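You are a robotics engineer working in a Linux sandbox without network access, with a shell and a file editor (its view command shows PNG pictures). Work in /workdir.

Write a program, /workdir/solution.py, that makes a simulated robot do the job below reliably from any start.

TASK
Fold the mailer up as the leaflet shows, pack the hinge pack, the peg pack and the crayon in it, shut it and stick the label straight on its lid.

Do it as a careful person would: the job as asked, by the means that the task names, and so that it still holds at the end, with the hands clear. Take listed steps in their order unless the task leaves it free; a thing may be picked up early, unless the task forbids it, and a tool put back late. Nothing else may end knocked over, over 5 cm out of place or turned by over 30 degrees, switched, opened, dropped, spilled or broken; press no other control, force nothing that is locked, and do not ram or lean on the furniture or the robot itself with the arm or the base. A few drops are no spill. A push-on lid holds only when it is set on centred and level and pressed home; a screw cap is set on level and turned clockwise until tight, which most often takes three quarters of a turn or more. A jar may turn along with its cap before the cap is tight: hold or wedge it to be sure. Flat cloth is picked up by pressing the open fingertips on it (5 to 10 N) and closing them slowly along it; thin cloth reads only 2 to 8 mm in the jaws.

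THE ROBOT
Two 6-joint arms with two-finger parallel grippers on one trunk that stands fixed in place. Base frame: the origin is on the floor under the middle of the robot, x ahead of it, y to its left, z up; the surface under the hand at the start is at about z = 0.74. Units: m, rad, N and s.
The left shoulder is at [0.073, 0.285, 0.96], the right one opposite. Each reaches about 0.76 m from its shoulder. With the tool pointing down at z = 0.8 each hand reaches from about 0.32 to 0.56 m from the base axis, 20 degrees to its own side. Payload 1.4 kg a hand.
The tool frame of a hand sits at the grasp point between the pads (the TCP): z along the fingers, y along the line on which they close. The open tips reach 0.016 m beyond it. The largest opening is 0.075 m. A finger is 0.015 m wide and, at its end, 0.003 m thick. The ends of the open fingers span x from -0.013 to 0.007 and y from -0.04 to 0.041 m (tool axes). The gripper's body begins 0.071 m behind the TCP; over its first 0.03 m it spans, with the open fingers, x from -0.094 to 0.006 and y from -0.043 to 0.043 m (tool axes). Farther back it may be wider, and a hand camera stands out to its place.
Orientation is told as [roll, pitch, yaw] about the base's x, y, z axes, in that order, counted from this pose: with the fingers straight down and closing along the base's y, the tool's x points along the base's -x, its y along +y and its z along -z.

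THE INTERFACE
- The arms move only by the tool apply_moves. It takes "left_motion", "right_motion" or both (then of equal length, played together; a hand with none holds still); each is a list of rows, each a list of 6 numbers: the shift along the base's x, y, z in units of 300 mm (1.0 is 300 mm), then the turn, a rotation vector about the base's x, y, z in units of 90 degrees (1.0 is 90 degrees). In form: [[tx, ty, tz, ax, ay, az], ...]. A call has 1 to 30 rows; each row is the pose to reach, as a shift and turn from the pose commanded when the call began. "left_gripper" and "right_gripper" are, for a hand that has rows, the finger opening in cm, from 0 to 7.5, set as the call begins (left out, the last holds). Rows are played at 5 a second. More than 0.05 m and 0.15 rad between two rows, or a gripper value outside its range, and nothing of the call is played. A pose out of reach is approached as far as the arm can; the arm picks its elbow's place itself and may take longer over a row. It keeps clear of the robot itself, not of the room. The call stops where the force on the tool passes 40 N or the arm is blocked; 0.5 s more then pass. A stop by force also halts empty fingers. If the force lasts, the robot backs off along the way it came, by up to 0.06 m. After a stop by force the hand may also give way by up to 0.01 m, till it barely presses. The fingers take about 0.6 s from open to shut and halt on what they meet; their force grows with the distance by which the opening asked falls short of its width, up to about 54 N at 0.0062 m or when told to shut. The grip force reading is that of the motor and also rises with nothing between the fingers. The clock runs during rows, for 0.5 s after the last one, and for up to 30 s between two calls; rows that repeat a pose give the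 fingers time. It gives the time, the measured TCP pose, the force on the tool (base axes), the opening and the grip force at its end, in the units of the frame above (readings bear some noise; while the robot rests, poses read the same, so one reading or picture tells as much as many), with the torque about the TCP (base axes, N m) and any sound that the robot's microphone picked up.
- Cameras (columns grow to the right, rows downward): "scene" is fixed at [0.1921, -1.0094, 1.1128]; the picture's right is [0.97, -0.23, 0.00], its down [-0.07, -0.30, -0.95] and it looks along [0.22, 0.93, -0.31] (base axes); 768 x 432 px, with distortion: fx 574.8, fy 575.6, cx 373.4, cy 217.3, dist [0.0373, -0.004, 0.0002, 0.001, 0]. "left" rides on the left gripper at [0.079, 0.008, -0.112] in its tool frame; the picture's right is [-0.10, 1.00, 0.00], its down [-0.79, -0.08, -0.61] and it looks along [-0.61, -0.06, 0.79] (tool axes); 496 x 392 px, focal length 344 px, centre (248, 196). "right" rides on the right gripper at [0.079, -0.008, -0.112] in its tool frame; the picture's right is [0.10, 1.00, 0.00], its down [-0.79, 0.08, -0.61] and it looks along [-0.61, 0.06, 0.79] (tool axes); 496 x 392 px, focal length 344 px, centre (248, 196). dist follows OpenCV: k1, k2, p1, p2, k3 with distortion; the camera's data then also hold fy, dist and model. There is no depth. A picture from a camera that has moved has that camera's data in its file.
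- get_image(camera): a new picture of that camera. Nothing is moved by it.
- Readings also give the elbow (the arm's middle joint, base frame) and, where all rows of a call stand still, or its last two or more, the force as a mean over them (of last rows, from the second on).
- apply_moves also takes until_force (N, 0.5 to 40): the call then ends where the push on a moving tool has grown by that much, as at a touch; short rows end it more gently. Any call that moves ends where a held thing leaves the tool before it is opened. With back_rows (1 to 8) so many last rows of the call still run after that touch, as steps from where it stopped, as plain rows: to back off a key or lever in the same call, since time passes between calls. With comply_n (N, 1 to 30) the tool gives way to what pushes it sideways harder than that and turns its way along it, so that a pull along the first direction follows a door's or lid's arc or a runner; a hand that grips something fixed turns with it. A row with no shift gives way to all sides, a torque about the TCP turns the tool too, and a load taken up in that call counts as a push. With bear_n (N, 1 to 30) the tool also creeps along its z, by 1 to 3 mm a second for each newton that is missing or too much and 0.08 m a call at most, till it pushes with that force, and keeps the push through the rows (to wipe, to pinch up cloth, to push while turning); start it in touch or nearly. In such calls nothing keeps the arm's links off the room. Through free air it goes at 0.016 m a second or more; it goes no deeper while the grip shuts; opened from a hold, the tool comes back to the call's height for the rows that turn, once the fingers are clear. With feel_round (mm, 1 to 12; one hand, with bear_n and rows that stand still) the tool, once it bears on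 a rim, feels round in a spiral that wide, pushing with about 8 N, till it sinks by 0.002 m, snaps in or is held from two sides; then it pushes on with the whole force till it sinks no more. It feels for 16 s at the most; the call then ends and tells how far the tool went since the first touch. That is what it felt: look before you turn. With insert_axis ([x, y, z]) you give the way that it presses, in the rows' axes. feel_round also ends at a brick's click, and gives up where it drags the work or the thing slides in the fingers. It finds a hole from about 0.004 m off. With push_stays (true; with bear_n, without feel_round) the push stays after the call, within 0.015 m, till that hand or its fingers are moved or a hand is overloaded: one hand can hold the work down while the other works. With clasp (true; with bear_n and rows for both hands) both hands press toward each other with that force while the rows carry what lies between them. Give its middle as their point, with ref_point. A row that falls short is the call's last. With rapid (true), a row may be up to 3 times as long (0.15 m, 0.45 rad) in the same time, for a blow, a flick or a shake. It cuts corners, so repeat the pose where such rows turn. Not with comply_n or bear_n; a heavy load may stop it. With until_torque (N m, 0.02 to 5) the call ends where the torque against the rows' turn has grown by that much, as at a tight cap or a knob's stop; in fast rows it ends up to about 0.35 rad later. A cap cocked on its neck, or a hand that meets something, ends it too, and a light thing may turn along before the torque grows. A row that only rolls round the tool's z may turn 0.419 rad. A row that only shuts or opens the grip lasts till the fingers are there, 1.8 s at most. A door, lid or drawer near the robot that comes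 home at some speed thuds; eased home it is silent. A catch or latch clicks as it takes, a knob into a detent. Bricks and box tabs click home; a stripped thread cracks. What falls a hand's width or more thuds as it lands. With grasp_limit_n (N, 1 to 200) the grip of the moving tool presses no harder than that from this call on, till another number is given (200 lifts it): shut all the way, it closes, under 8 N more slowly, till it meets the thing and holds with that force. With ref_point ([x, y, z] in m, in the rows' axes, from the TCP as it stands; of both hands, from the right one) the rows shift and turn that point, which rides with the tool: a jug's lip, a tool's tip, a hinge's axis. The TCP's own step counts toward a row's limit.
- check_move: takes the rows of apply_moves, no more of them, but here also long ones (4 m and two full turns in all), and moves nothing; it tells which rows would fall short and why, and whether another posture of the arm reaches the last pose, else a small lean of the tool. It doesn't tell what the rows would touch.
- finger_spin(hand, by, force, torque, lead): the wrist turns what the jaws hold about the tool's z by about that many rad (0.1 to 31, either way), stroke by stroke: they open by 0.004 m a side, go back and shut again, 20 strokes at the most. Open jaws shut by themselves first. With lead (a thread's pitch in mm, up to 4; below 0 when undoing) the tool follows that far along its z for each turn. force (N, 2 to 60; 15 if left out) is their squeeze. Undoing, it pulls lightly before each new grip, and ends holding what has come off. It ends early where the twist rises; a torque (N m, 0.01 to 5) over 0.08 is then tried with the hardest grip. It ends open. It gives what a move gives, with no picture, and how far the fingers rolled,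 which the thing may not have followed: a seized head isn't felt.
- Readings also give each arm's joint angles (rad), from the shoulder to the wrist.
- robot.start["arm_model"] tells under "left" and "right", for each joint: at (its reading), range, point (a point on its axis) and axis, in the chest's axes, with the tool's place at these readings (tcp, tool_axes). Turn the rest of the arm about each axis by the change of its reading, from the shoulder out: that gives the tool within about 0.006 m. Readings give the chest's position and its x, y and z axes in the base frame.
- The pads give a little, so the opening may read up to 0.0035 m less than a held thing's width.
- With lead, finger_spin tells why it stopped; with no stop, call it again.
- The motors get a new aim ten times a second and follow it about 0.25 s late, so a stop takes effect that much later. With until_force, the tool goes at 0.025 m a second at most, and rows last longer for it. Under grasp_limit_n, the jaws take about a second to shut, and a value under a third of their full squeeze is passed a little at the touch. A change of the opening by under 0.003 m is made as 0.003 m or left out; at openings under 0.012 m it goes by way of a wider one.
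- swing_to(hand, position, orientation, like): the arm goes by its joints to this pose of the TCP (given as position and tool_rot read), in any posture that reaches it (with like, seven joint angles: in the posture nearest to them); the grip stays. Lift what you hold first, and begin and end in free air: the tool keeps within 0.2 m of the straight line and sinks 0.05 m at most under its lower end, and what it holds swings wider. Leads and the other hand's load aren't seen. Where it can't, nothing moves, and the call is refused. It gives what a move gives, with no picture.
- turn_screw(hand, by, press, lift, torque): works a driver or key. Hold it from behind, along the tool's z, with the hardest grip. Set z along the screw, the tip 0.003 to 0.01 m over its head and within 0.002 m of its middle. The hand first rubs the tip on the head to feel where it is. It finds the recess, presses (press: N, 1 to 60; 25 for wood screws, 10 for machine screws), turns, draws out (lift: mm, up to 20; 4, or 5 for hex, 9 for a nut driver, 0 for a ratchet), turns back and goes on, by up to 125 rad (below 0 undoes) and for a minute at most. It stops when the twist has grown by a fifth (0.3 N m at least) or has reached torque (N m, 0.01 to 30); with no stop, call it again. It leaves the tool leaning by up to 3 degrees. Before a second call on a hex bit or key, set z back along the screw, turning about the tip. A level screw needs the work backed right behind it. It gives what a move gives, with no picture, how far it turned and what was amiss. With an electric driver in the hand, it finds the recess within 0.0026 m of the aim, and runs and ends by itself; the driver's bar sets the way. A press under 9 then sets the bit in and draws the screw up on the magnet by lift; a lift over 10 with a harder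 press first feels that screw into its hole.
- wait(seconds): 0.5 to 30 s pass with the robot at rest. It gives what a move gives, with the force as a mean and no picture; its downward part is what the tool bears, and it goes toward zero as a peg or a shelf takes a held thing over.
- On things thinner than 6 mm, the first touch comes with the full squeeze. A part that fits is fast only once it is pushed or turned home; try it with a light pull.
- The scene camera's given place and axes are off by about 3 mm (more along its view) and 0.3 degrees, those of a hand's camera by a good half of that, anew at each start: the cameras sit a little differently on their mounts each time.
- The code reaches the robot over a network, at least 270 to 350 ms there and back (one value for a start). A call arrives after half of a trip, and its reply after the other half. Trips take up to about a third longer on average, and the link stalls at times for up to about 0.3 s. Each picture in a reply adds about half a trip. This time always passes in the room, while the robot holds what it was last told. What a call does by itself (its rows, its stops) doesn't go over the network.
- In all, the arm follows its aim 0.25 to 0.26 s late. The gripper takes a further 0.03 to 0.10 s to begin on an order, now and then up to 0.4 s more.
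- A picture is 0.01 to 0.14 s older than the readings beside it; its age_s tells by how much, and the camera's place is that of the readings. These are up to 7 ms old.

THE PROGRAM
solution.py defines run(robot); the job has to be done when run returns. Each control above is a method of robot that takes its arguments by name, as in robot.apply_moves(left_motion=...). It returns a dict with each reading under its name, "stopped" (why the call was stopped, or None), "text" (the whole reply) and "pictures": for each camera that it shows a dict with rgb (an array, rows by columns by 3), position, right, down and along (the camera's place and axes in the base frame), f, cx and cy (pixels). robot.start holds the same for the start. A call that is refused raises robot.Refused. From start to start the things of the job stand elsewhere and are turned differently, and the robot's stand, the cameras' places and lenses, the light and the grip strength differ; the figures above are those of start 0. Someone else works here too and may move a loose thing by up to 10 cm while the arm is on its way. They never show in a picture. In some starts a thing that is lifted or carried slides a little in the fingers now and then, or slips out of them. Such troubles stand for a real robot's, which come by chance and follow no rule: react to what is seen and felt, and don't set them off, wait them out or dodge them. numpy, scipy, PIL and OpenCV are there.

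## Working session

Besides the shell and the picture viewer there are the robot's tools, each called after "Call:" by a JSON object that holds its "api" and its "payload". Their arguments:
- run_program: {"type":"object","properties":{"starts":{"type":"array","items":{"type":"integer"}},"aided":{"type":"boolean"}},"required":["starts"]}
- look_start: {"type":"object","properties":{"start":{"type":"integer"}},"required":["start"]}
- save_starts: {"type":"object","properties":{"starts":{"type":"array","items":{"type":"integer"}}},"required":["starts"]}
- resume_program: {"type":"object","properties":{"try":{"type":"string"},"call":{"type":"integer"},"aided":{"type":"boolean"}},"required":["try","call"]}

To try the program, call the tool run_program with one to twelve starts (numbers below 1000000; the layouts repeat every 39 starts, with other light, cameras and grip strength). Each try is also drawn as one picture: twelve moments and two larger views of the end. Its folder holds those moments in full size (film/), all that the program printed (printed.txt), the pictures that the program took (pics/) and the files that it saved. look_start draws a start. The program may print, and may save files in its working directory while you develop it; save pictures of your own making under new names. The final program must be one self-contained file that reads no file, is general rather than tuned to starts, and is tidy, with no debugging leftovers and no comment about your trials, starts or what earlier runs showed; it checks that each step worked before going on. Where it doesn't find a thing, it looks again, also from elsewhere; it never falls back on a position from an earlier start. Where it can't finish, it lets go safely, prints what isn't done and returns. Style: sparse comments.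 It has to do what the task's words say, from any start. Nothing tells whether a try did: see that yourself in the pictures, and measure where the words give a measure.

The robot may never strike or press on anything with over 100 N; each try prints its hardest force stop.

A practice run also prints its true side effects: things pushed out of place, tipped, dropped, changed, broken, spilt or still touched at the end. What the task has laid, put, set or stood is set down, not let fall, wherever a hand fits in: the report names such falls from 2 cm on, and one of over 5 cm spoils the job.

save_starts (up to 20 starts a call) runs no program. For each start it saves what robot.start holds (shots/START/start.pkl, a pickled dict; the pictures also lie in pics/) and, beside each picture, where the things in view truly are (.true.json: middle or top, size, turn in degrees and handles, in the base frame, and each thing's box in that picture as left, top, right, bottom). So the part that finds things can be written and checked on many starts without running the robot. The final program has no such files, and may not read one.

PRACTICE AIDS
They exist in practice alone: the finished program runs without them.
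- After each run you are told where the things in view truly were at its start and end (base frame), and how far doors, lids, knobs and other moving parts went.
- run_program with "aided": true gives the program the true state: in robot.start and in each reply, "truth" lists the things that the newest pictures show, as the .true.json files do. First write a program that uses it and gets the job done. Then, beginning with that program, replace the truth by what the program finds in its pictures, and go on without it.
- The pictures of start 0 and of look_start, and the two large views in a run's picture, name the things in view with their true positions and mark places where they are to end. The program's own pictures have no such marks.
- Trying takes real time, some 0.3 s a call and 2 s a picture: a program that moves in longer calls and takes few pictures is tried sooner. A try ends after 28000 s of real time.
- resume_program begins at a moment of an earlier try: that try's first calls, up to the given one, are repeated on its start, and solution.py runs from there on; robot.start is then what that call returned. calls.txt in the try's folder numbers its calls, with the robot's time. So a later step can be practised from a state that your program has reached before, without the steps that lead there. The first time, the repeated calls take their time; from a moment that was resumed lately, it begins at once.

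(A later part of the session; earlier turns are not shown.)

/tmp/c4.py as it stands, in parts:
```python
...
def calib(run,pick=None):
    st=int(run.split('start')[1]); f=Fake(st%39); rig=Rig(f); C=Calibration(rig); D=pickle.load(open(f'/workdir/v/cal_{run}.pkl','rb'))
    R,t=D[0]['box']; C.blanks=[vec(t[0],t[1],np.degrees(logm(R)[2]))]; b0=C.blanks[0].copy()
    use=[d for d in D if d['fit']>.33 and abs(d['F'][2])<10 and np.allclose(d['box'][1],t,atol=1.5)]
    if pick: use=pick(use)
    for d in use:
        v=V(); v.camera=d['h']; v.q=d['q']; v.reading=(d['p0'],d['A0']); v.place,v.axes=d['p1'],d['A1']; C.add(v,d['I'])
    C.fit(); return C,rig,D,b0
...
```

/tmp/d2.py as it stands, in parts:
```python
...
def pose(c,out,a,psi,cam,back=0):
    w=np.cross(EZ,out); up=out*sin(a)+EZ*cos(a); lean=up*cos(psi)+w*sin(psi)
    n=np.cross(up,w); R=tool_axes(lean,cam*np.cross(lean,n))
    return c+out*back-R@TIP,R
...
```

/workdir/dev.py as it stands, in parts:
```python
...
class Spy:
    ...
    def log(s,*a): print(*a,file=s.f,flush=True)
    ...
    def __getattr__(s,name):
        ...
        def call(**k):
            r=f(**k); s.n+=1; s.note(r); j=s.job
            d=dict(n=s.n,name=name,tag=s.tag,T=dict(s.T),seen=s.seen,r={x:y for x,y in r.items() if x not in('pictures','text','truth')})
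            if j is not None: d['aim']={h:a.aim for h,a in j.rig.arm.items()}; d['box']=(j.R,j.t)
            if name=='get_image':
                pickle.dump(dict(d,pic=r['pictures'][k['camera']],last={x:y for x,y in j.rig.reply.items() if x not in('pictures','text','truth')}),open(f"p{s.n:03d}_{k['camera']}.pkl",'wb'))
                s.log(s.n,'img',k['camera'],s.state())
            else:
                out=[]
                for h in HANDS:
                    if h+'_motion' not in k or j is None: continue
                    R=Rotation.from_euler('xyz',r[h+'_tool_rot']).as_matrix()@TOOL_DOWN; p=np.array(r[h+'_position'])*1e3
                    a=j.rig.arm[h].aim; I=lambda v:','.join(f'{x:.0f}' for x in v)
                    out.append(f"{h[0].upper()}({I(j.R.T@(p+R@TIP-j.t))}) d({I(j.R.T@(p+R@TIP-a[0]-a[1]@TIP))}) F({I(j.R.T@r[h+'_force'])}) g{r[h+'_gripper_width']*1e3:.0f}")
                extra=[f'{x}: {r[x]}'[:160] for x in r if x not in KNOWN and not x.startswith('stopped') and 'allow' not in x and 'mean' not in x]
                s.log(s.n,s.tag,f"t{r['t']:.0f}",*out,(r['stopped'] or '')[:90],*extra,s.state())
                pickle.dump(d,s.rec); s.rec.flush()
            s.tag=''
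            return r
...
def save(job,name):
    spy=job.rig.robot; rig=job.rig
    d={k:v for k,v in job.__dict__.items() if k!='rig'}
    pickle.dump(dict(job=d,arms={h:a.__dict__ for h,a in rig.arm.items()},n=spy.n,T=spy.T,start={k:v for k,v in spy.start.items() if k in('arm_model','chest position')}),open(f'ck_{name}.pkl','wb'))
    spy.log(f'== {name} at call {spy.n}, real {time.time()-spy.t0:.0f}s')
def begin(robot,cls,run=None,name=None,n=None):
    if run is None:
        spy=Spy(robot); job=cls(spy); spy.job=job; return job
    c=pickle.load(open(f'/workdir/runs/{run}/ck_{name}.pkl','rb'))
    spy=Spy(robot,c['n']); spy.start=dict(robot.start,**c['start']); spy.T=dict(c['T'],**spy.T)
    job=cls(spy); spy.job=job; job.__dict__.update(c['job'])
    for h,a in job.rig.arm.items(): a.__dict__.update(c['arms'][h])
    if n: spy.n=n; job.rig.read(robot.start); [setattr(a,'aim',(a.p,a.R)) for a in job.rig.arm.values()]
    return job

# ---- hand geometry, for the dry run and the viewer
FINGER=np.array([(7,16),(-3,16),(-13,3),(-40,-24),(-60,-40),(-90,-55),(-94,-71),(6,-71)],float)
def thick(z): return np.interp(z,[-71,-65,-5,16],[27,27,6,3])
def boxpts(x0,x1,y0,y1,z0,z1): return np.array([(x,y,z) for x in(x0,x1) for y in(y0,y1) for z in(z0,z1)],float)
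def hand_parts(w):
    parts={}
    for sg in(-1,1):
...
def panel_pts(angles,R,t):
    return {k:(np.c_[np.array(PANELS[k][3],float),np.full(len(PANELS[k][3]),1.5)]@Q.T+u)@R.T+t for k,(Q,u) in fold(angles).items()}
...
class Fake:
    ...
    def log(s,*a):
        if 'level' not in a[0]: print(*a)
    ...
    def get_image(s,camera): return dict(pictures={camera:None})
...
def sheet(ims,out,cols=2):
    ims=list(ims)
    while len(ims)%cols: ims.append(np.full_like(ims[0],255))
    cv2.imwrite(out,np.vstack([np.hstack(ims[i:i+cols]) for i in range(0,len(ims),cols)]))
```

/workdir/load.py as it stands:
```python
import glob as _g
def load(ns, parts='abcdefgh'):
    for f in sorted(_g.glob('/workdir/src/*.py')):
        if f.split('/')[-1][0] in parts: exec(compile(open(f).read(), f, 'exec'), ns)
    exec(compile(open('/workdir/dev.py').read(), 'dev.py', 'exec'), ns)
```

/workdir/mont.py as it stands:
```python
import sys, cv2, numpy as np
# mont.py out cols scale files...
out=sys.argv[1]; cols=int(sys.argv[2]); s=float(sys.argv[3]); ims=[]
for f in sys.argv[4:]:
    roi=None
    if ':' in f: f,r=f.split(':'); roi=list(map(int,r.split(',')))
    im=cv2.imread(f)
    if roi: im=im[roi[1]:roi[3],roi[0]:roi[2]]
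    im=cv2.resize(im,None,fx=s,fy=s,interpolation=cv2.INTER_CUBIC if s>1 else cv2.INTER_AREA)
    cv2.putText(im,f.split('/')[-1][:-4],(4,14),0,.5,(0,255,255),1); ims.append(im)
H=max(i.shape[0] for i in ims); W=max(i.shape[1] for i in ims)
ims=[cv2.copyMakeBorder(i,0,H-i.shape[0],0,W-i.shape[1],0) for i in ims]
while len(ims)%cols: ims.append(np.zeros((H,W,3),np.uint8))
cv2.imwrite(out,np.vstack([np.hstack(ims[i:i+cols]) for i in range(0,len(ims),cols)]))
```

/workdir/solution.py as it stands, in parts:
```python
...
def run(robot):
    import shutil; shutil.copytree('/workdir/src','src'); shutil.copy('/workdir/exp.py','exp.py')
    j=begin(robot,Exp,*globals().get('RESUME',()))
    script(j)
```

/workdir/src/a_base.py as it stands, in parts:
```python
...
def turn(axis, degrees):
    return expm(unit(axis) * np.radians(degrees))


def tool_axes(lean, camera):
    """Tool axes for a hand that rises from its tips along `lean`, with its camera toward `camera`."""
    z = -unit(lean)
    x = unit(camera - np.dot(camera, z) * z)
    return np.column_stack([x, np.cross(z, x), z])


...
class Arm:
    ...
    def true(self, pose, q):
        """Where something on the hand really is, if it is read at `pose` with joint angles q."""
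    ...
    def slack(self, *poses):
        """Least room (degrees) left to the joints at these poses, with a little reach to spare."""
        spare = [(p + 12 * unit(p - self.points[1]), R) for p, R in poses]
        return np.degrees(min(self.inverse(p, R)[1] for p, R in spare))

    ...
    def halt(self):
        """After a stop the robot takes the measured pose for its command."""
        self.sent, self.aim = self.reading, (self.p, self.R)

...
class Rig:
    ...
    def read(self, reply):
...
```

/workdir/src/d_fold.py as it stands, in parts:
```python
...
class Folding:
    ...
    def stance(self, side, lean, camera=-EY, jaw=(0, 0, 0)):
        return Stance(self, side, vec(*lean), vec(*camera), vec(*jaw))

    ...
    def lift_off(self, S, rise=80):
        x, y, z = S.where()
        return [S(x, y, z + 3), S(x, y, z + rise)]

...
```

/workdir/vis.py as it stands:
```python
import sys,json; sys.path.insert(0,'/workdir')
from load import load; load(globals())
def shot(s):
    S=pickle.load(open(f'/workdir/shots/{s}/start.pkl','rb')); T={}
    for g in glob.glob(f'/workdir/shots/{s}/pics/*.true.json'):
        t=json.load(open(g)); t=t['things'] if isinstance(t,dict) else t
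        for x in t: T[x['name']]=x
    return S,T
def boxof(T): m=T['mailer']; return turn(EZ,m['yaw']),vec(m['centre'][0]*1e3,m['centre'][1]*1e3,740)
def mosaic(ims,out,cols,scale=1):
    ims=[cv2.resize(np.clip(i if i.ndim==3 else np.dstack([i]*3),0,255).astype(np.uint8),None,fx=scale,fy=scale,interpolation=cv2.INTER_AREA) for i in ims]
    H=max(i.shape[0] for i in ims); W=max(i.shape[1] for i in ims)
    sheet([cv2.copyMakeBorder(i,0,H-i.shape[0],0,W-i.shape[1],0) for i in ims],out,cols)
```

View /workdir/v/m.png

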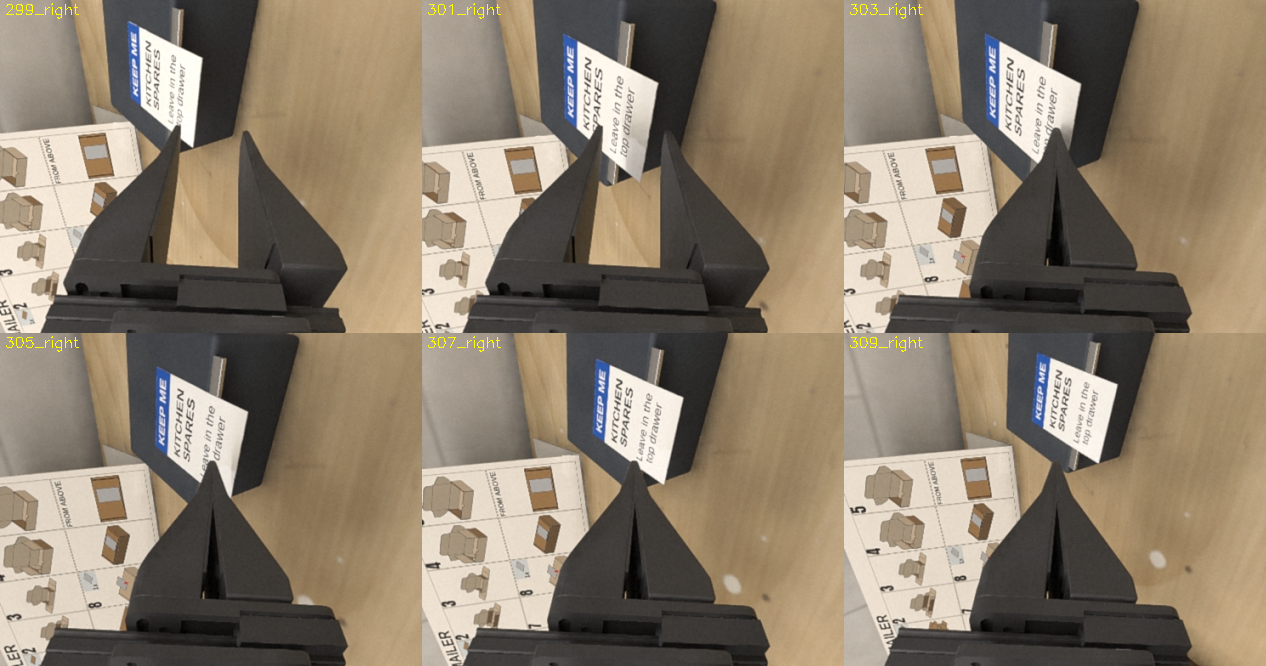

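```bash
cd /workdir && cat > /tmp/c6.py <<'E'
exec(open('/tmp/c4.py').read().split("if __name__")[0])
for run in('049_start25','049_start7'):
    C,rig,D,b0=calib(run); d=C.blanks[0]-b0
    for a in rig.arm.values(): a.stand[:2]-=d[:2]
    pickle.dump({h:(a.offset,a.sag,a.stand,a.mount) for h,a in rig.arm.items()},open(f'/workdir/v/errors_{run.split("start")[1]}.pkl','wb'))
E
python3 /tmp/c6.py; python3 - <<'E'
s=open('/workdir/dev.py').read()
s=s.replace("""    for h,a in job.rig.arm.items(): a.__dict__.update(c['arms'][h])
    if n: spy.n=n; job.rig.read(robot.start); [setattr(a,'aim',(a.p,a.R)) for a in job.rig.arm.values()]
    return job
""","""    for h,a in job.rig.arm.items():
        a.__dict__.update(c['arms'][h])
        if 'sent' not in c['arms'][h]: a.sent=a.aim
    if n: spy.n=n; job.rig.read(robot.start); [a.halt() for a in job.rig.arm.values()]
    return job
def known_errors(j,start):
    for h,e in pickle.load(open(f'/workdir/v/errors_{start}.pkl','rb')).items():
        a=j.rig.arm[h]; a.offset,a.sag,a.stand,a.mount=e; a.aim=a.true(a.sent,a.q)
    j.rig.read(j.rig.reply)
""")
s=s.replace("""                    a=j.rig.arm[h].aim; I=""","""                    p,R=j.rig.arm[h].true((p,R),np.array(r[h+'_joint angles'])[JOINTS]); a=j.rig.arm[h].aim; I=""")
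open('/workdir/dev.py','w').write(s)
E
cat > exp.py <<'E'
class Exp(Shutting):
    def lab(self,c,out,a,psi,cam,force=None,gap=0):
        w=np.cross(EZ,out); up=out*sin(a)+EZ*cos(a); lean=up*cos(psi)+w*sin(psi)
        n=np.cross(up,w); R=tool_axes(lean,cam*np.cross(lean,n))
        return c-R@TIP,R
RESUME=('046_start25','shut')
def script(j):
    r=j.rig.robot; known_errors(j,25)
    def lab():
        L=r.T['label']; r.log('   label',{k:v for k,v in L.items() if k not in('name','box')})
    L=r.T['label']; c=np.array(L['centre'])*1e3; out=-turn(EZ,L['yaw'])[:,1]; e=c+out*45
    o=(out,55,0,-1)
    j.go('near',grip={'right':26},right=[j.lab(e+out*50+EZ*60,*o),j.lab(e+out*20+EZ*8,*o)],rest=1); r.get_image(camera='right')
    j.go('in',right=j.lab(e-out*13-EZ*0,*o),step=10,rest=1); r.get_image(camera='right'); lab()
    j.go('pinch',grip={'right':0},grasp_limit_n=200,rest=2); r.get_image(camera='right'); lab()
    save(j,'pinched')
    for k in (20,45,80,110):
        j.go('pull',right=j.lab(e-out*13+(out*.5+EZ*.86)*k,*o),step=6,rest=1); r.get_image(camera='right'); lab()
    r.get_image(camera='scene')
    save(j,'peeled')
E
```

```text
(no output)
```

Call:
{"api": "resume_program", "payload": {"try": "046_start25", "call": 239, "aided": true}}

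```text
start 25: the program ran to its end; ended at 564 s after 15 calls; force stops 0; side effects: sp label is still touched; picture: runs/050_start25/film.png
truly, at the start (base frame, m): mailer middle [0.401, -0.025, 0.741], turned -102.0 degrees; hinge pack middle [0.4, 0.317, 0.75], turned -66.0 degrees; mailer inside top [0.405, -0.026, 0.743], turned -102.0 degrees; peg pack middle [0.509, 0.283, 0.749], turned 38.0 degrees; crayon middle [0.332, -0.349, 0.749], turned -53.0 degrees; label middle [0.552, -0.335, 0.815], turned -100.0 degrees; mailer right wall top middle [0.368, -0.182, 0.741], turned to 0.0 degrees (shut 90.0, open 0.0); mailer right inner wall middle [0.361, -0.213, 0.741], turned to 0.0 degrees (shut 90.0, open 0.0); mailer left front ear middle [0.346, 0.108, 0.741], turned to -0.0 degrees (shut 90.0, open 0.0); mailer right outer wall middle [0.375, -0.15, 0.741], turned to -0.0 degrees (shut 90.0, open 0.0); mailer right back ear middle [0.456, -0.158, 0.741], turned to 0.0 degrees (shut 90.0, open 0.0); mailer right front ear middle [0.297, -0.124, 0.741], turned to -0.0 degrees (shut 90.0, open 0.0); mailer left outer wall middle [0.428, 0.099, 0.741], turned to -0.0 degrees (shut 90.0, open 0.0); mailer left wall top middle [0.435, 0.131, 0.741], turned to 0.0 degrees (shut 90.0, open 0.0); mailer front wall middle [0.32, -0.008, 0.741], turned to 0.0 degrees (shut 90.0, open 0.0); mailer left inner wall middle [0.441, 0.162, 0.741], turned to 0.0 degrees (shut 90.0, open 0.0)
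truly, at the end (base frame, m): label middle [0.491, -0.325, 0.876], turned -99.0 degrees; mailer left wall top middle [0.41, 0.109, 0.799], turned to 93.5 degrees (shut 90.0, open 0.0); mailer left outer wall middle [0.41, 0.113, 0.771], turned to 89.5 degrees (shut 90.0, open 0.0); mailer left inner wall middle [0.409, 0.106, 0.771], turned to 85.8 degrees (shut 90.0, open 0.0); mailer left lid wing middle [0.41, 0.096, 0.777], turned to 103.3 degrees (shut 90.0, open 0.0); label feeder middle [0.59, -0.342, 0.777], turned -100.0 degrees; mailer lid middle [0.405, 0.014, 0.797], turned to 91.5 degrees (shut 90.0, open 0.0); mailer front wall middle [0.35, 0.017, 0.77], turned to 89.3 degrees (shut 90.0, open 0.0); mailer back wall middle [0.458, 0.012, 0.771], turned to 91.0 degrees (shut 90.0, open 0.0); mailer right wall top middle [0.399, -0.081, 0.799], turned to 91.9 degrees (shut 90.0, open 0.0); mailer right outer wall middle [0.399, -0.084, 0.771], turned to 89.5 degrees (shut 90.0, open 0.0)
truly, parts that move: mailer right wall top turns from 90 (shut) to 0 (open) degrees: 0 at the start, 0 to 91.9 on the way, 91.9 at the end; mailer right inner wall turns from 90 (shut) to 0 (open) degrees: 0 at the start, 0 to 0 on the way, 0 at the end; mailer left front ear turns from 90 (shut) to 0 (open) degrees: -0 at the start, -0 to -0 on the way, -0 at the end; mailer right outer wall turns from 90 (shut) to 0 (open) degrees: -0 at the start, -0 to 89.5 on the way, 89.5 at the end; mailer right back ear turns from 90 (shut) to 0 (open) degrees: 0 at the start, 0 to 0 on the way, 0 at the end; mailer right front ear turns from 90 (shut) to 0 (open) degrees: -0 at the start, -0 to -0 on the way, -0 at the end; mailer left outer wall turns from 90 (shut) to 0 (open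) degrees: -0 at the start, -0 to 89.5 on the way, 89.5 at the end; mailer left wall top turns from 90 (shut) to 0 (open) degrees: 0 at the start, 0 to 93.5 on the way, 93.5 at the end
```

```bash
cd /workdir && ./lg 050 1 260 | cut -c1-250; python3 mont.py v/m.png 4 .65 runs/050_start25/pics/*right*.png  $(ls runs/050_start25/pics/*scene.png | tail -1):250,50,746,432
```

```text
/workdir/runs/050_start25
240 near t548 R(323,139,75) d(5,-4,-8) F(0,1,0) g25  ?M404,14,-93 F=89 wL=103 B=91 L=92 wR=103 T?=88
241 img right ?M404,14,-93 F=89 wL=103 B=91 L=92 wR?=103 T?=88
242 in t550 R(323,173,70) d(5,-3,-5) F(-1,-0,0) g25  ?M404,14,-93 F=89 wL=103 B=91 L=92 wR?=103 T?=88
243 img right ?M404,14,-93 F=89 wL=103 B=91 L=92 wR?=103 T?=88
   label {'centre': [0.552, -0.335, 0.815], 'size': [0.06, 0.09, 0.0], 'yaw': -100.0, 'tilt': 0, 'foot_top_z': [0.814, 0.816]}
244 pinch t552 R(322,181,87) d(3,5,12) F(-1,-4,6) g0  ?M404,14,-93 F=89 wL=103 B=91 L=92 wR?=103 T?=88
245 img right ?M404,14,-93 F=89 wL=103 B=91 L=92 wR?=103 T?=88
   label {'centre': [0.558, -0.335, 0.823], 'size': [0.06, 0.09, 0.0], 'yaw': -100.0, 'tilt': 0, 'foot_top_z': [0.815, 0.831]}
== pinched at call 245, real 14s
246 pull t555 R(325,167,88) d(6,0,-4) F(-0,0,-0) g0  ?M404,14,-93 F=89 wL=103 B=91 L=92 wR?=103 T?=88
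247 img right ?M404,14,-93 F=89 wL=103 B=91 L=92 wR?=103 T?=88
   label {'centre': [0.542, -0.336, 0.822], 'size': [0.06, 0.09, 0.0], 'yaw': -100.0, 'tilt': 16, 'foot_top_z': [0.813, 0.832]}
248 pull t557 R(325,153,106) d(7,-1,-8) F(0,1,-0) g0  ?M404,14,-93 F=89 wL=103 B=91 L=92 wR?=103 T?=88
249 img right ?M404,14,-93 F=89 wL=103 B=91 L=92 wR?=103 T?=88
   label {'centre': [0.528, -0.335, 0.832], 'size': [0.06, 0.09, 0.0], 'yaw': -99.0, 'tilt': 21, 'foot_top_z': [0.815, 0.85]}
250 pull t560 R(323,135,136) d(5,-2,-8) F(-0,-0,-1) g0  ?M404,14,-93 F=89 wL=103 B=91 L=92 wR?=103 T?=88
251 img right ?M404,14,-93 F=89 wL=103 B=91 L=92 wR?=103 T?=88
   label {'centre': [0.504, -0.328, 0.85], 'size': [0.06, 0.09, 0.0], 'yaw': -99.0, 'tilt': 43, 'foot_top_z': [0.82, 0.879]}
252 pull t563 R(322,121,162) d(4,-1,-8) F(-1,0,-0) g0  ?M404,14,-93 F=89 wL=103 B=91 L=92 wR?=103 T?=88
253 img right ?M404,14,-93 F=89 wL=103 B=91 L=92 wR?=103 T?=88
   label {'centre': [0.491, -0.325, 0.876], 'size': [0.06, 0.09, 0.0], 'yaw': -99.0, 'tilt': 42, 'foot_top_z': [0.847, 0.906]}
254 img scene ?M404,14,-93 F=89 wL=103 B=91 L=92 wR?=103 T?=88
== peeled at call 254, real 40s
```

View /workdir/v/m.png

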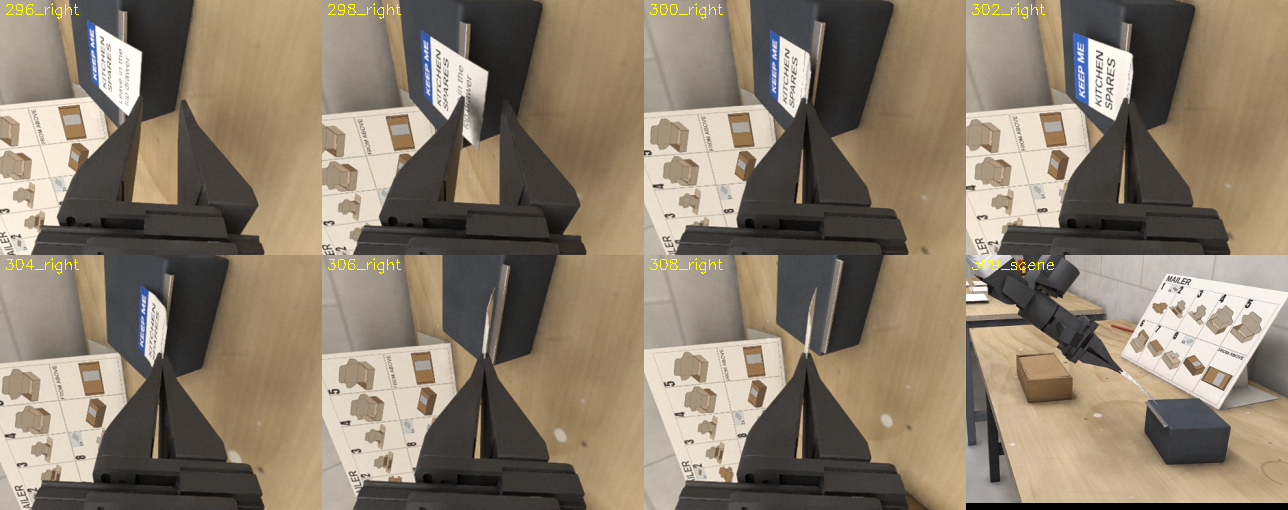

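```bash
cd /workdir; cat > exp.py <<'E'
class Exp(Shutting):
    def lab(self,c,out,a,psi,cam,force=None,gap=0):
        w=np.cross(EZ,out); up=out*sin(a)+EZ*cos(a); lean=up*cos(psi)+w*sin(psi)
        n=np.cross(up,w); R=tool_axes(lean,cam*np.cross(lean,n))
        return c-R@TIP+n*np.sign(n[2])*gap,R
RESUME=('050_start25','peeled')
def script(j):
    r=j.rig.robot; A=j.rig.arm['right']; j.R,j.t=r.box()
    def lab(*cams):
        for c in cams: r.get_image(camera=c)
        L=r.T['label']; R,t=r.box(); r.log('   label',R.T@(np.array(L['centre'])*1e3-t),'yaw',L['yaw']-r.T['mailer']['yaw'],'tilt',L['tilt'],L['foot_top_z'],{k:v for k,v in L.items() if k not in('name','box','centre','yaw','tilt','foot_top_z','size')})
    L=r.T['label']; v=A.R.T@(np.array(L['centre'])*1e3-A.tip); r.log('in hand',v)
    ell=45+v[2]; out=-j.R@EY; P=lambda x,y,z:j.t+j.R@vec(x,y,z); o=(out,55,0,-1)
    side=(j.R.T@j.lab(P(0,0,0),*o)[1]@EX)[0]*v[0]
    at=lambda s,rise=0,a=55,gap=0,short=0:j.lab(P(-side,47.5-(ell-short)*cos(s),59.5+(ell-short)*sin(s)+rise),out,a,0,-1,gap=gap)
    S=j.stance(-1,(.7,0,1),EX*1.)
    r.log(A.slack(at(42,20)),A.slack(at(4)),S.arm.slack(S(0,25,60)))
    j.go('carry',right=[(A.aim[0]+vec(-40,100,20),A.aim[1]),at(42,20)],left=S(90,25,130),grip={'left':0},rest=1); lab('left','right')
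    def settle(pose):
        j.go('settle',right=pose,step=5,rest=1); e=pose[0]+pose[1]@TIP-A.tip; j.go('settle',right=(pose[0]+e,pose[1]),rest=1); return e
    e=settle(at(42,8)); lab('left')
    sh=lambda pose:(pose[0]+e*vec(1,1,0),pose[1])
    j.go('touch',right=sh(at(42,-1)),step=3,rest=1); lab('left')
    j.go('arc',right=[sh(at(s,short=(42-s)/25)) for s in(34,26,18)],step=4,rest=1); lab('left')
    j.go('arc',right=[sh(at(s,short=(42-s)/25)) for s in(12,7)],step=4,rest=1); lab('left','scene')
    save(j,'laid')
    j.run(S,[S(0,28,80),S(0,28,62),S(0,28,59,-4*EZ)],'press',step=15,rest=1); lab('left')
    j.go('open',grip={'right':10},right=sh(at(7,gap=5,short=1.4)),rest=2); lab('right')
    p,R=A.aim
    j.go('away',right=(p+out*30+EZ*4,R),step=5,rest=1); lab('right')
    j.go('away',right=(p+out*50+EZ*40,R),step=10,rest=1); lab('right')
    save(j,'left')
    j.go('park',right=(p+out*50+EZ*60+j.R@EX*120,R))
    j.run(S,j.lift_off(S,50),'off'); lab('left','scene')
E
```

```text
(no output)
```

Call:
{"api": "resume_program", "payload": {"try": "050_start25", "call": 254, "aided": true}}

```text
start 25: the program ran to its end; ended at 599 s after 25 calls; force stops 0; side effects: none; picture: runs/051_start25/film.png
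truly, at the start (base frame, m): mailer middle [0.401, -0.025, 0.741], turned -102.0 degrees; hinge pack middle [0.4, 0.317, 0.75], turned -66.0 degrees; mailer inside top [0.405, -0.026, 0.743], turned -102.0 degrees; peg pack middle [0.509, 0.283, 0.749], turned 38.0 degrees; crayon middle [0.332, -0.349, 0.749], turned -53.0 degrees; label middle [0.552, -0.335, 0.815], turned -100.0 degrees; mailer right wall top middle [0.368, -0.182, 0.741], turned to 0.0 degrees (shut 90.0, open 0.0); mailer right inner wall middle [0.361, -0.213, 0.741], turned to 0.0 degrees (shut 90.0, open 0.0); mailer left front ear middle [0.346, 0.108, 0.741], turned to -0.0 degrees (shut 90.0, open 0.0); mailer right outer wall middle [0.375, -0.15, 0.741], turned to -0.0 degrees (shut 90.0, open 0.0); mailer right back ear middle [0.456, -0.158, 0.741], turned to 0.0 degrees (shut 90.0, open 0.0); mailer right front ear middle [0.297, -0.124, 0.741], turned to -0.0 degrees (shut 90.0, open 0.0); mailer left outer wall middle [0.428, 0.099, 0.741], turned to -0.0 degrees (shut 90.0, open 0.0); mailer left wall top middle [0.435, 0.131, 0.741], turned to 0.0 degrees (shut 90.0, open 0.0); mailer front wall middle [0.32, -0.008, 0.741], turned to 0.0 degrees (shut 90.0, open 0.0); mailer left inner wall middle [0.441, 0.162, 0.741], turned to 0.0 degrees (shut 90.0, open 0.0)
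truly, at the end (base frame, m): label middle [0.409, 0.015, 0.8], turned -93.0 degrees; mailer lid middle [0.404, 0.015, 0.797], turned to 91.5 degrees (shut 90.0, open 0.0); mailer back wall middle [0.457, 0.012, 0.771], turned to 91.0 degrees (shut 90.0, open 0.0); mailer left wall top middle [0.409, 0.11, 0.799], turned to 93.5 degrees (shut 90.0, open 0.0); mailer right wall top middle [0.397, -0.08, 0.799], turned to 91.9 degrees (shut 90.0, open 0.0); mailer right front ear middle [0.367, -0.078, 0.769], turned to 89.5 degrees (shut 90.0, open 0.0); mailer tuck flap middle [0.352, 0.018, 0.769], turned to 88.0 degrees (shut 90.0, open 0.0); mailer front wall middle [0.349, 0.019, 0.77], turned to 89.4 degrees (shut 90.0, open 0.0); mailer left inner wall middle [0.409, 0.106, 0.771], turned to 85.8 degrees (shut 90.0, open 0.0); mailer right lid wing middle [0.399, -0.067, 0.776], turned to 102.9 degrees (shut 90.0, open 0.0); mailer right outer wall middle [0.397, -0.083, 0.771], turned to 89.5 degrees (shut 90.0, open 0.0); mailer right inner wall middle [0.398, -0.076, 0.771], turned to 87.4 degrees (shut 90.0, open 0.0); label feeder middle [0.59, -0.342, 0.777], turned -100.0 degrees; leaflet middle [0.835, -0.011, 0.873], turned -84.0 degrees
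truly, parts that move: mailer right wall top turns from 90 (shut) to 0 (open) degrees: 0 at the start, 0 to 91.9 on the way, 91.9 at the end; mailer right inner wall turns from 90 (shut) to 0 (open) degrees: 0 at the start, 0 to 87.4 on the way, 87.4 at the end; mailer left front ear turns from 90 (shut) to 0 (open) degrees: -0 at the start, -0 to -0 on the way, -0 at the end; mailer right outer wall turns from 90 (shut) to 0 (open) degrees: -0 at the start, -0 to 89.5 on the way, 89.5 at the end; mailer right back ear turns from 90 (shut) to 0 (open) degrees: 0 at the start, 0 to 0 on the way, 0 at the end; mailer right front ear turns from 90 (shut) to 0 (open) degrees: -0 at the start, -0 to 89.5 on the way, 89.5 at the end; mailer left outer wall turns from 90 (shut) to 0 (open) degrees: -0 at the start, -0 to 89.5 on the way, 89.5 at the end; mailer left wall top turns from 90 (shut) to 0 (open) degrees: 0 at the start, 0 to 93.5 on the way, 93.5 at the end
```

```bash
cd /workdir && ./lg 051 1 260 | grep -v " img " | sed -E 's/ \??M[0-9].*//' | cut -c1-200; ls runs/051_start25/pics/*.png | tail -13 | tr '\n' ' '; python3 mont.py v/m.png 4 .65 $(ls runs/051_start25/pics/*_{left,right}.png | sort)
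```

```text
/workdir/runs/051_start25
in hand [-4.1  5.8 36. ]
41.17923036241497 39.8654931918872 53.52804397603491
255 carry t569 L(-92,27,132) d(-2,2,2) F(0,-0,-0) g0 R(11,-14,129) d(6,-2,-5) F(-3,1,0) g0 
   label [  5.4  12.3 103. ] yaw 1.0 tilt 42 [0.813, 0.872] {}
258 settle t572 R(9,-15,118) d(4,-3,-4) F(-0,-0,1) g0 
259 settle t573 R(6,-14,119) d(6,-4,-6) F(1,0,-0) g0 
   label [ 1.3 14.1 94. ] yaw 1.0 tilt 42 [0.804, 0.864] {}
261 touch t576 R(3,-13,109) d(4,-3,-3) F(0,-0,0) g0 
   label [-0.9 17.  87. ] yaw 1.0 tilt 37 [0.8, 0.854] {}
263 arc t579 R(3,-28,79) d(4,-2,-5) F(1,1,-0) g0 
   label [-0.4  8.  72. ] yaw 1.0 tilt 8 [0.801, 0.823] {}
265 arc t582 R(2,-29,72) d(3,-0,3) F(1,-1,2) g0 
   label [-1.4  6.9 67. ] yaw 0.0 tilt 3 [0.798, 0.816] {}
== laid at call 267, real 53s
268 press t586 L(-2,29,62) d(6,11,19) F(-2,-3,6) g0 
   label [-1.4  6.9 67. ] yaw 0.0 tilt 3 [0.798, 0.816] {}
270 open t588 R(3,-29,69) d(4,-3,-4) F(-0,-0,0) g10 
   label [-1.3  4.9 64. ] yaw 0.0 tilt 3 [0.798, 0.81] {}
272 away t591 R(3,-59,68) d(4,-3,-9) F(-0,1,-0) g10 
   label [-1.3  4.9 60. ] yaw 0.0 tilt 3 [0.798, 0.801] {}
274 away t594 R(6,-80,103) d(6,-4,-11) F(-1,0,0) g10 
   label [-1.3  4.9 60. ] yaw 0.0 tilt 3 [0.798, 0.801] {}
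== left at call 275, real 91s
276 park t596 R(123,-79,126) d(3,-3,-7) F(-2,1,-1) g10 
277 off t598 L(-2,31,110) d(-0,2,-2) F(-0,-0,-1) g0 
   label [-1.3  4.9 60. ] yaw 0.0 tilt 3 [0.798, 0.801] {}
runs/051_start25/pics/312_left.png runs/051_start25/pics/313_right.png runs/051_start25/pics/316_left.png runs/051_start25/pics/318_left.png runs/051_start25/pics/320_left.png runs/051_start25/pics/322_left.png runs/051_start25/pics/323_scene.png runs/051_start25/pics/325_left.png runs/051_start25/pics/327_right.png runs/051_start25/pics/329_right.png runs/051_start25/pics/331_right.png runs/051_start25/pics/334_left.png runs/051_start25/pics/335_scene.png 
```

View /workdir/v/m.png

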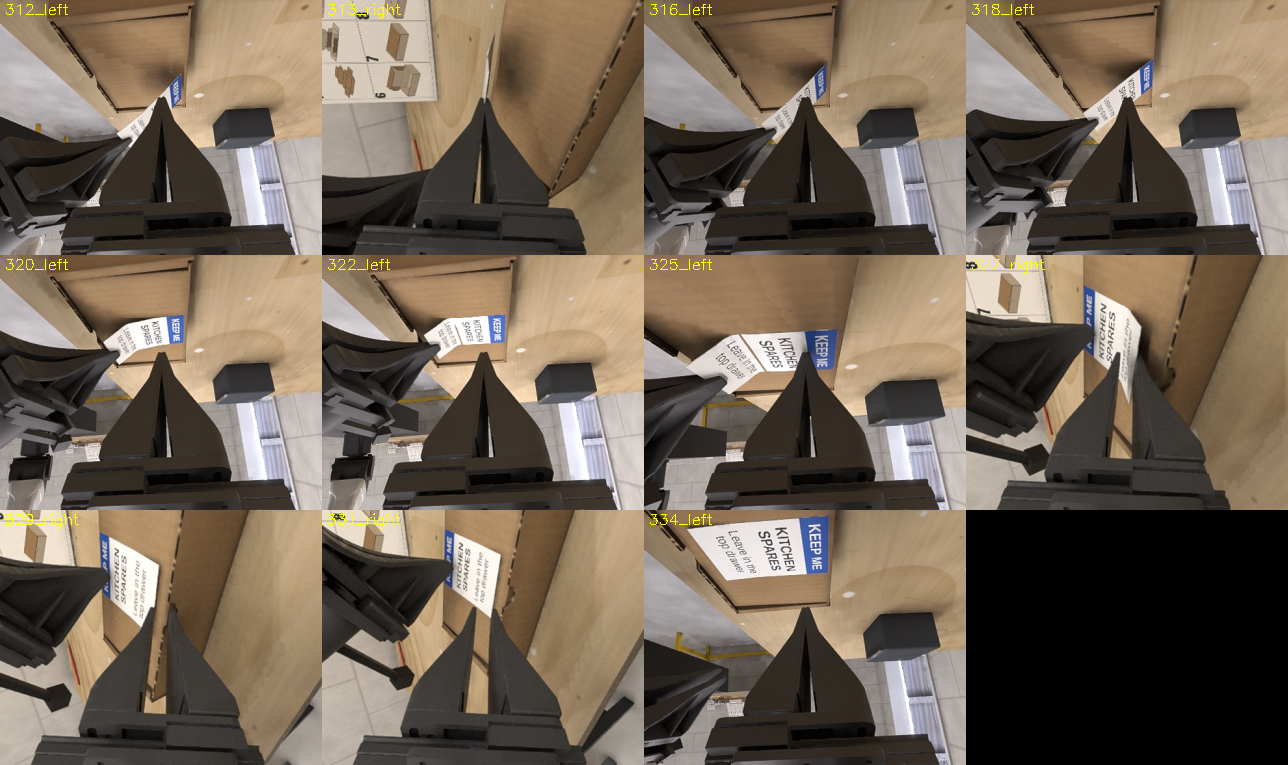

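```bash
cd /workdir; cat > /tmp/l1.py <<'E'
exec(open('/workdir/vis.py').read())
ims=[]; k=.2
def px(p): p=np.array(p,float); return np.round(np.stack([110-p[...,1]*k*.93+20,190-p[...,0]*k],-1)*8).astype(np.int32)
names=set()
for s in range(39):
    S,T=shot(s); im=np.full((165,260,3),255,np.uint8); R,t=boxof(T)
    for v in panel_pts({},turn(EZ,-90),vec(375,0,740)).values(): cv2.fillPoly(im,[px(v[:,:2])],(225,225,225),16,3)
    for n,v in panel_pts({},R,t).items(): cv2.polylines(im,[px(v[:,:2])],True,(60,110,170),1,16,3)
    for n,x in T.items():
        if n.startswith('mailer'): continue
        names.add(n); c=np.array(x['centre'][:2])*1e3; Q=turn(EZ,x['yaw'])[:2,:2]; a,b=np.array(x['size'][:2])*500
        col={'hinge pack':(200,60,0),'peg pack':(0,160,0),'crayon':(0,140,255),'label':(255,150,255),'label feeder':(50,50,50),'leaflet':(150,150,0)}.get(n,(0,0,255))
        cv2.fillPoly(im,[px(c+np.array([(a,b),(a,-b),(-a,-b),(-a,b)])@Q.T)],col,16,3)
    cv2.line(im,tuple(px([163,440])//8),tuple(px([163,-440])//8),(0,0,0)); cv2.putText(im,str(s),(3,14),0,.5,(0,0,0)); cv2.rectangle(im,(0,0),(259,164),(180,180,180)); ims.append(im)
sheet(ims,'/workdir/v/m.png',5); print(names)
for s in(0,5,25):
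    T=shot(s)[1]
    for n in T:
        if not n.startswith('mailer'): print(s,n,T[n]['centre'],T[n]['size'],T[n]['yaw'])
E
python3 /tmp/l1.py
```

```text
{'peg pack', 'label', 'hinge pack', 'label feeder', 'crayon'}
0 hinge pack [0.344, 0.247, 0.75] [0.075, 0.045, 0.02] 154.0
0 peg pack [0.405, 0.156, 0.749] [0.055, 0.035, 0.018] -87.0
0 crayon [0.357, -0.486, 0.749] [0.08, 0.019, 0.019] -55.0
0 label [0.534, -0.447, 0.815] [0.06, 0.09, 0.0] -121.0
5 hinge pack [0.304, 0.351, 0.75] [0.075, 0.045, 0.02] 9.0
5 peg pack [0.472, 0.333, 0.749] [0.055, 0.035, 0.018] 91.0
5 crayon [0.268, -0.304, 0.749] [0.08, 0.019, 0.019] -29.0
5 label [0.434, -0.289, 0.815] [0.06, 0.09, 0.0] -82.0
25 hinge pack [0.4, 0.317, 0.75] [0.075, 0.045, 0.02] -66.0
25 peg pack [0.509, 0.283, 0.749] [0.055, 0.035, 0.018] 38.0
25 crayon [0.332, -0.349, 0.749] [0.08, 0.019, 0.019] -53.0
25 label [0.552, -0.335, 0.815] [0.06, 0.09, 0.0] -100.0
```

View /workdir/v/m.png

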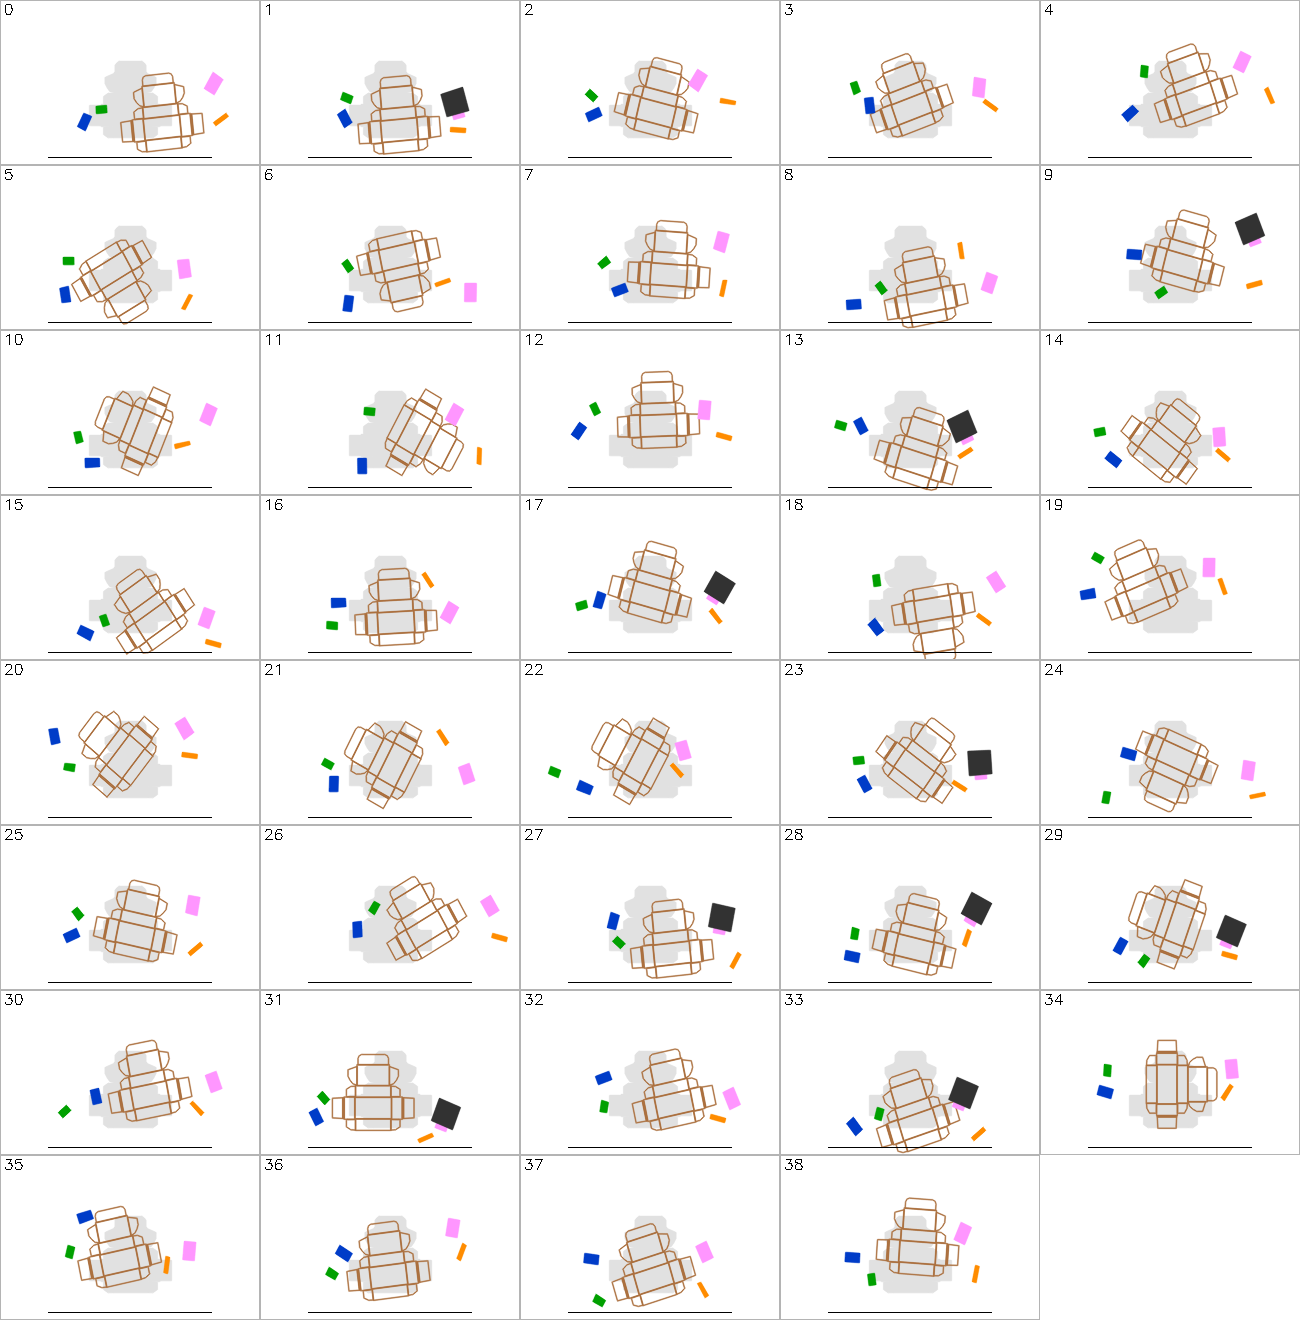

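```bash
cd /workdir && ls runs/0{33,35,39,40,41,46}_start25/p*.pkl | sed 's/runs.//; s/_start25.p/:/; s/.pkl//' | tr '\n' ' '; cat > /tmp/t0.py <<'E'
exec(open('/workdir/vis.py').read())
ims=[]
for a in sys.argv[1:]:
    run,n=a.split(':'); d=pickle.load(open(glob.glob(f'/workdir/runs/{run}_*/p{int(n):03d}_*.pkl')[0],'rb')); im=d['pic']['rgb'][...,::-1]
    if im.shape[1]>500: im=cv2.resize(im[110:400,200:567],(496,392),interpolation=cv2.INTER_CUBIC)
    ims.append(im)
mosaic(ims,'/workdir/v/m.png',3,.87)
E
```

```text
033:028_scene 033:037_scene 033:048_scene 033:064_scene 033:092_scene 033:106_right 035:135_right 035:144_right 035:146_scene 035:147_left 039:148_right 039:168_left 039:174_left 039:178_scene 040:185_left 040:192_left 040:200_right 040:202_scene 040:214_scene 040:216_right 040:217_scene 041:216_right 046:239_scene 
```

```bash
cd /workdir && python3 /tmp/t0.py 033:37 033:64 033:92 033:106 035:147 039:148 039:174 040:192 040:214
```

```text
(no output)
```

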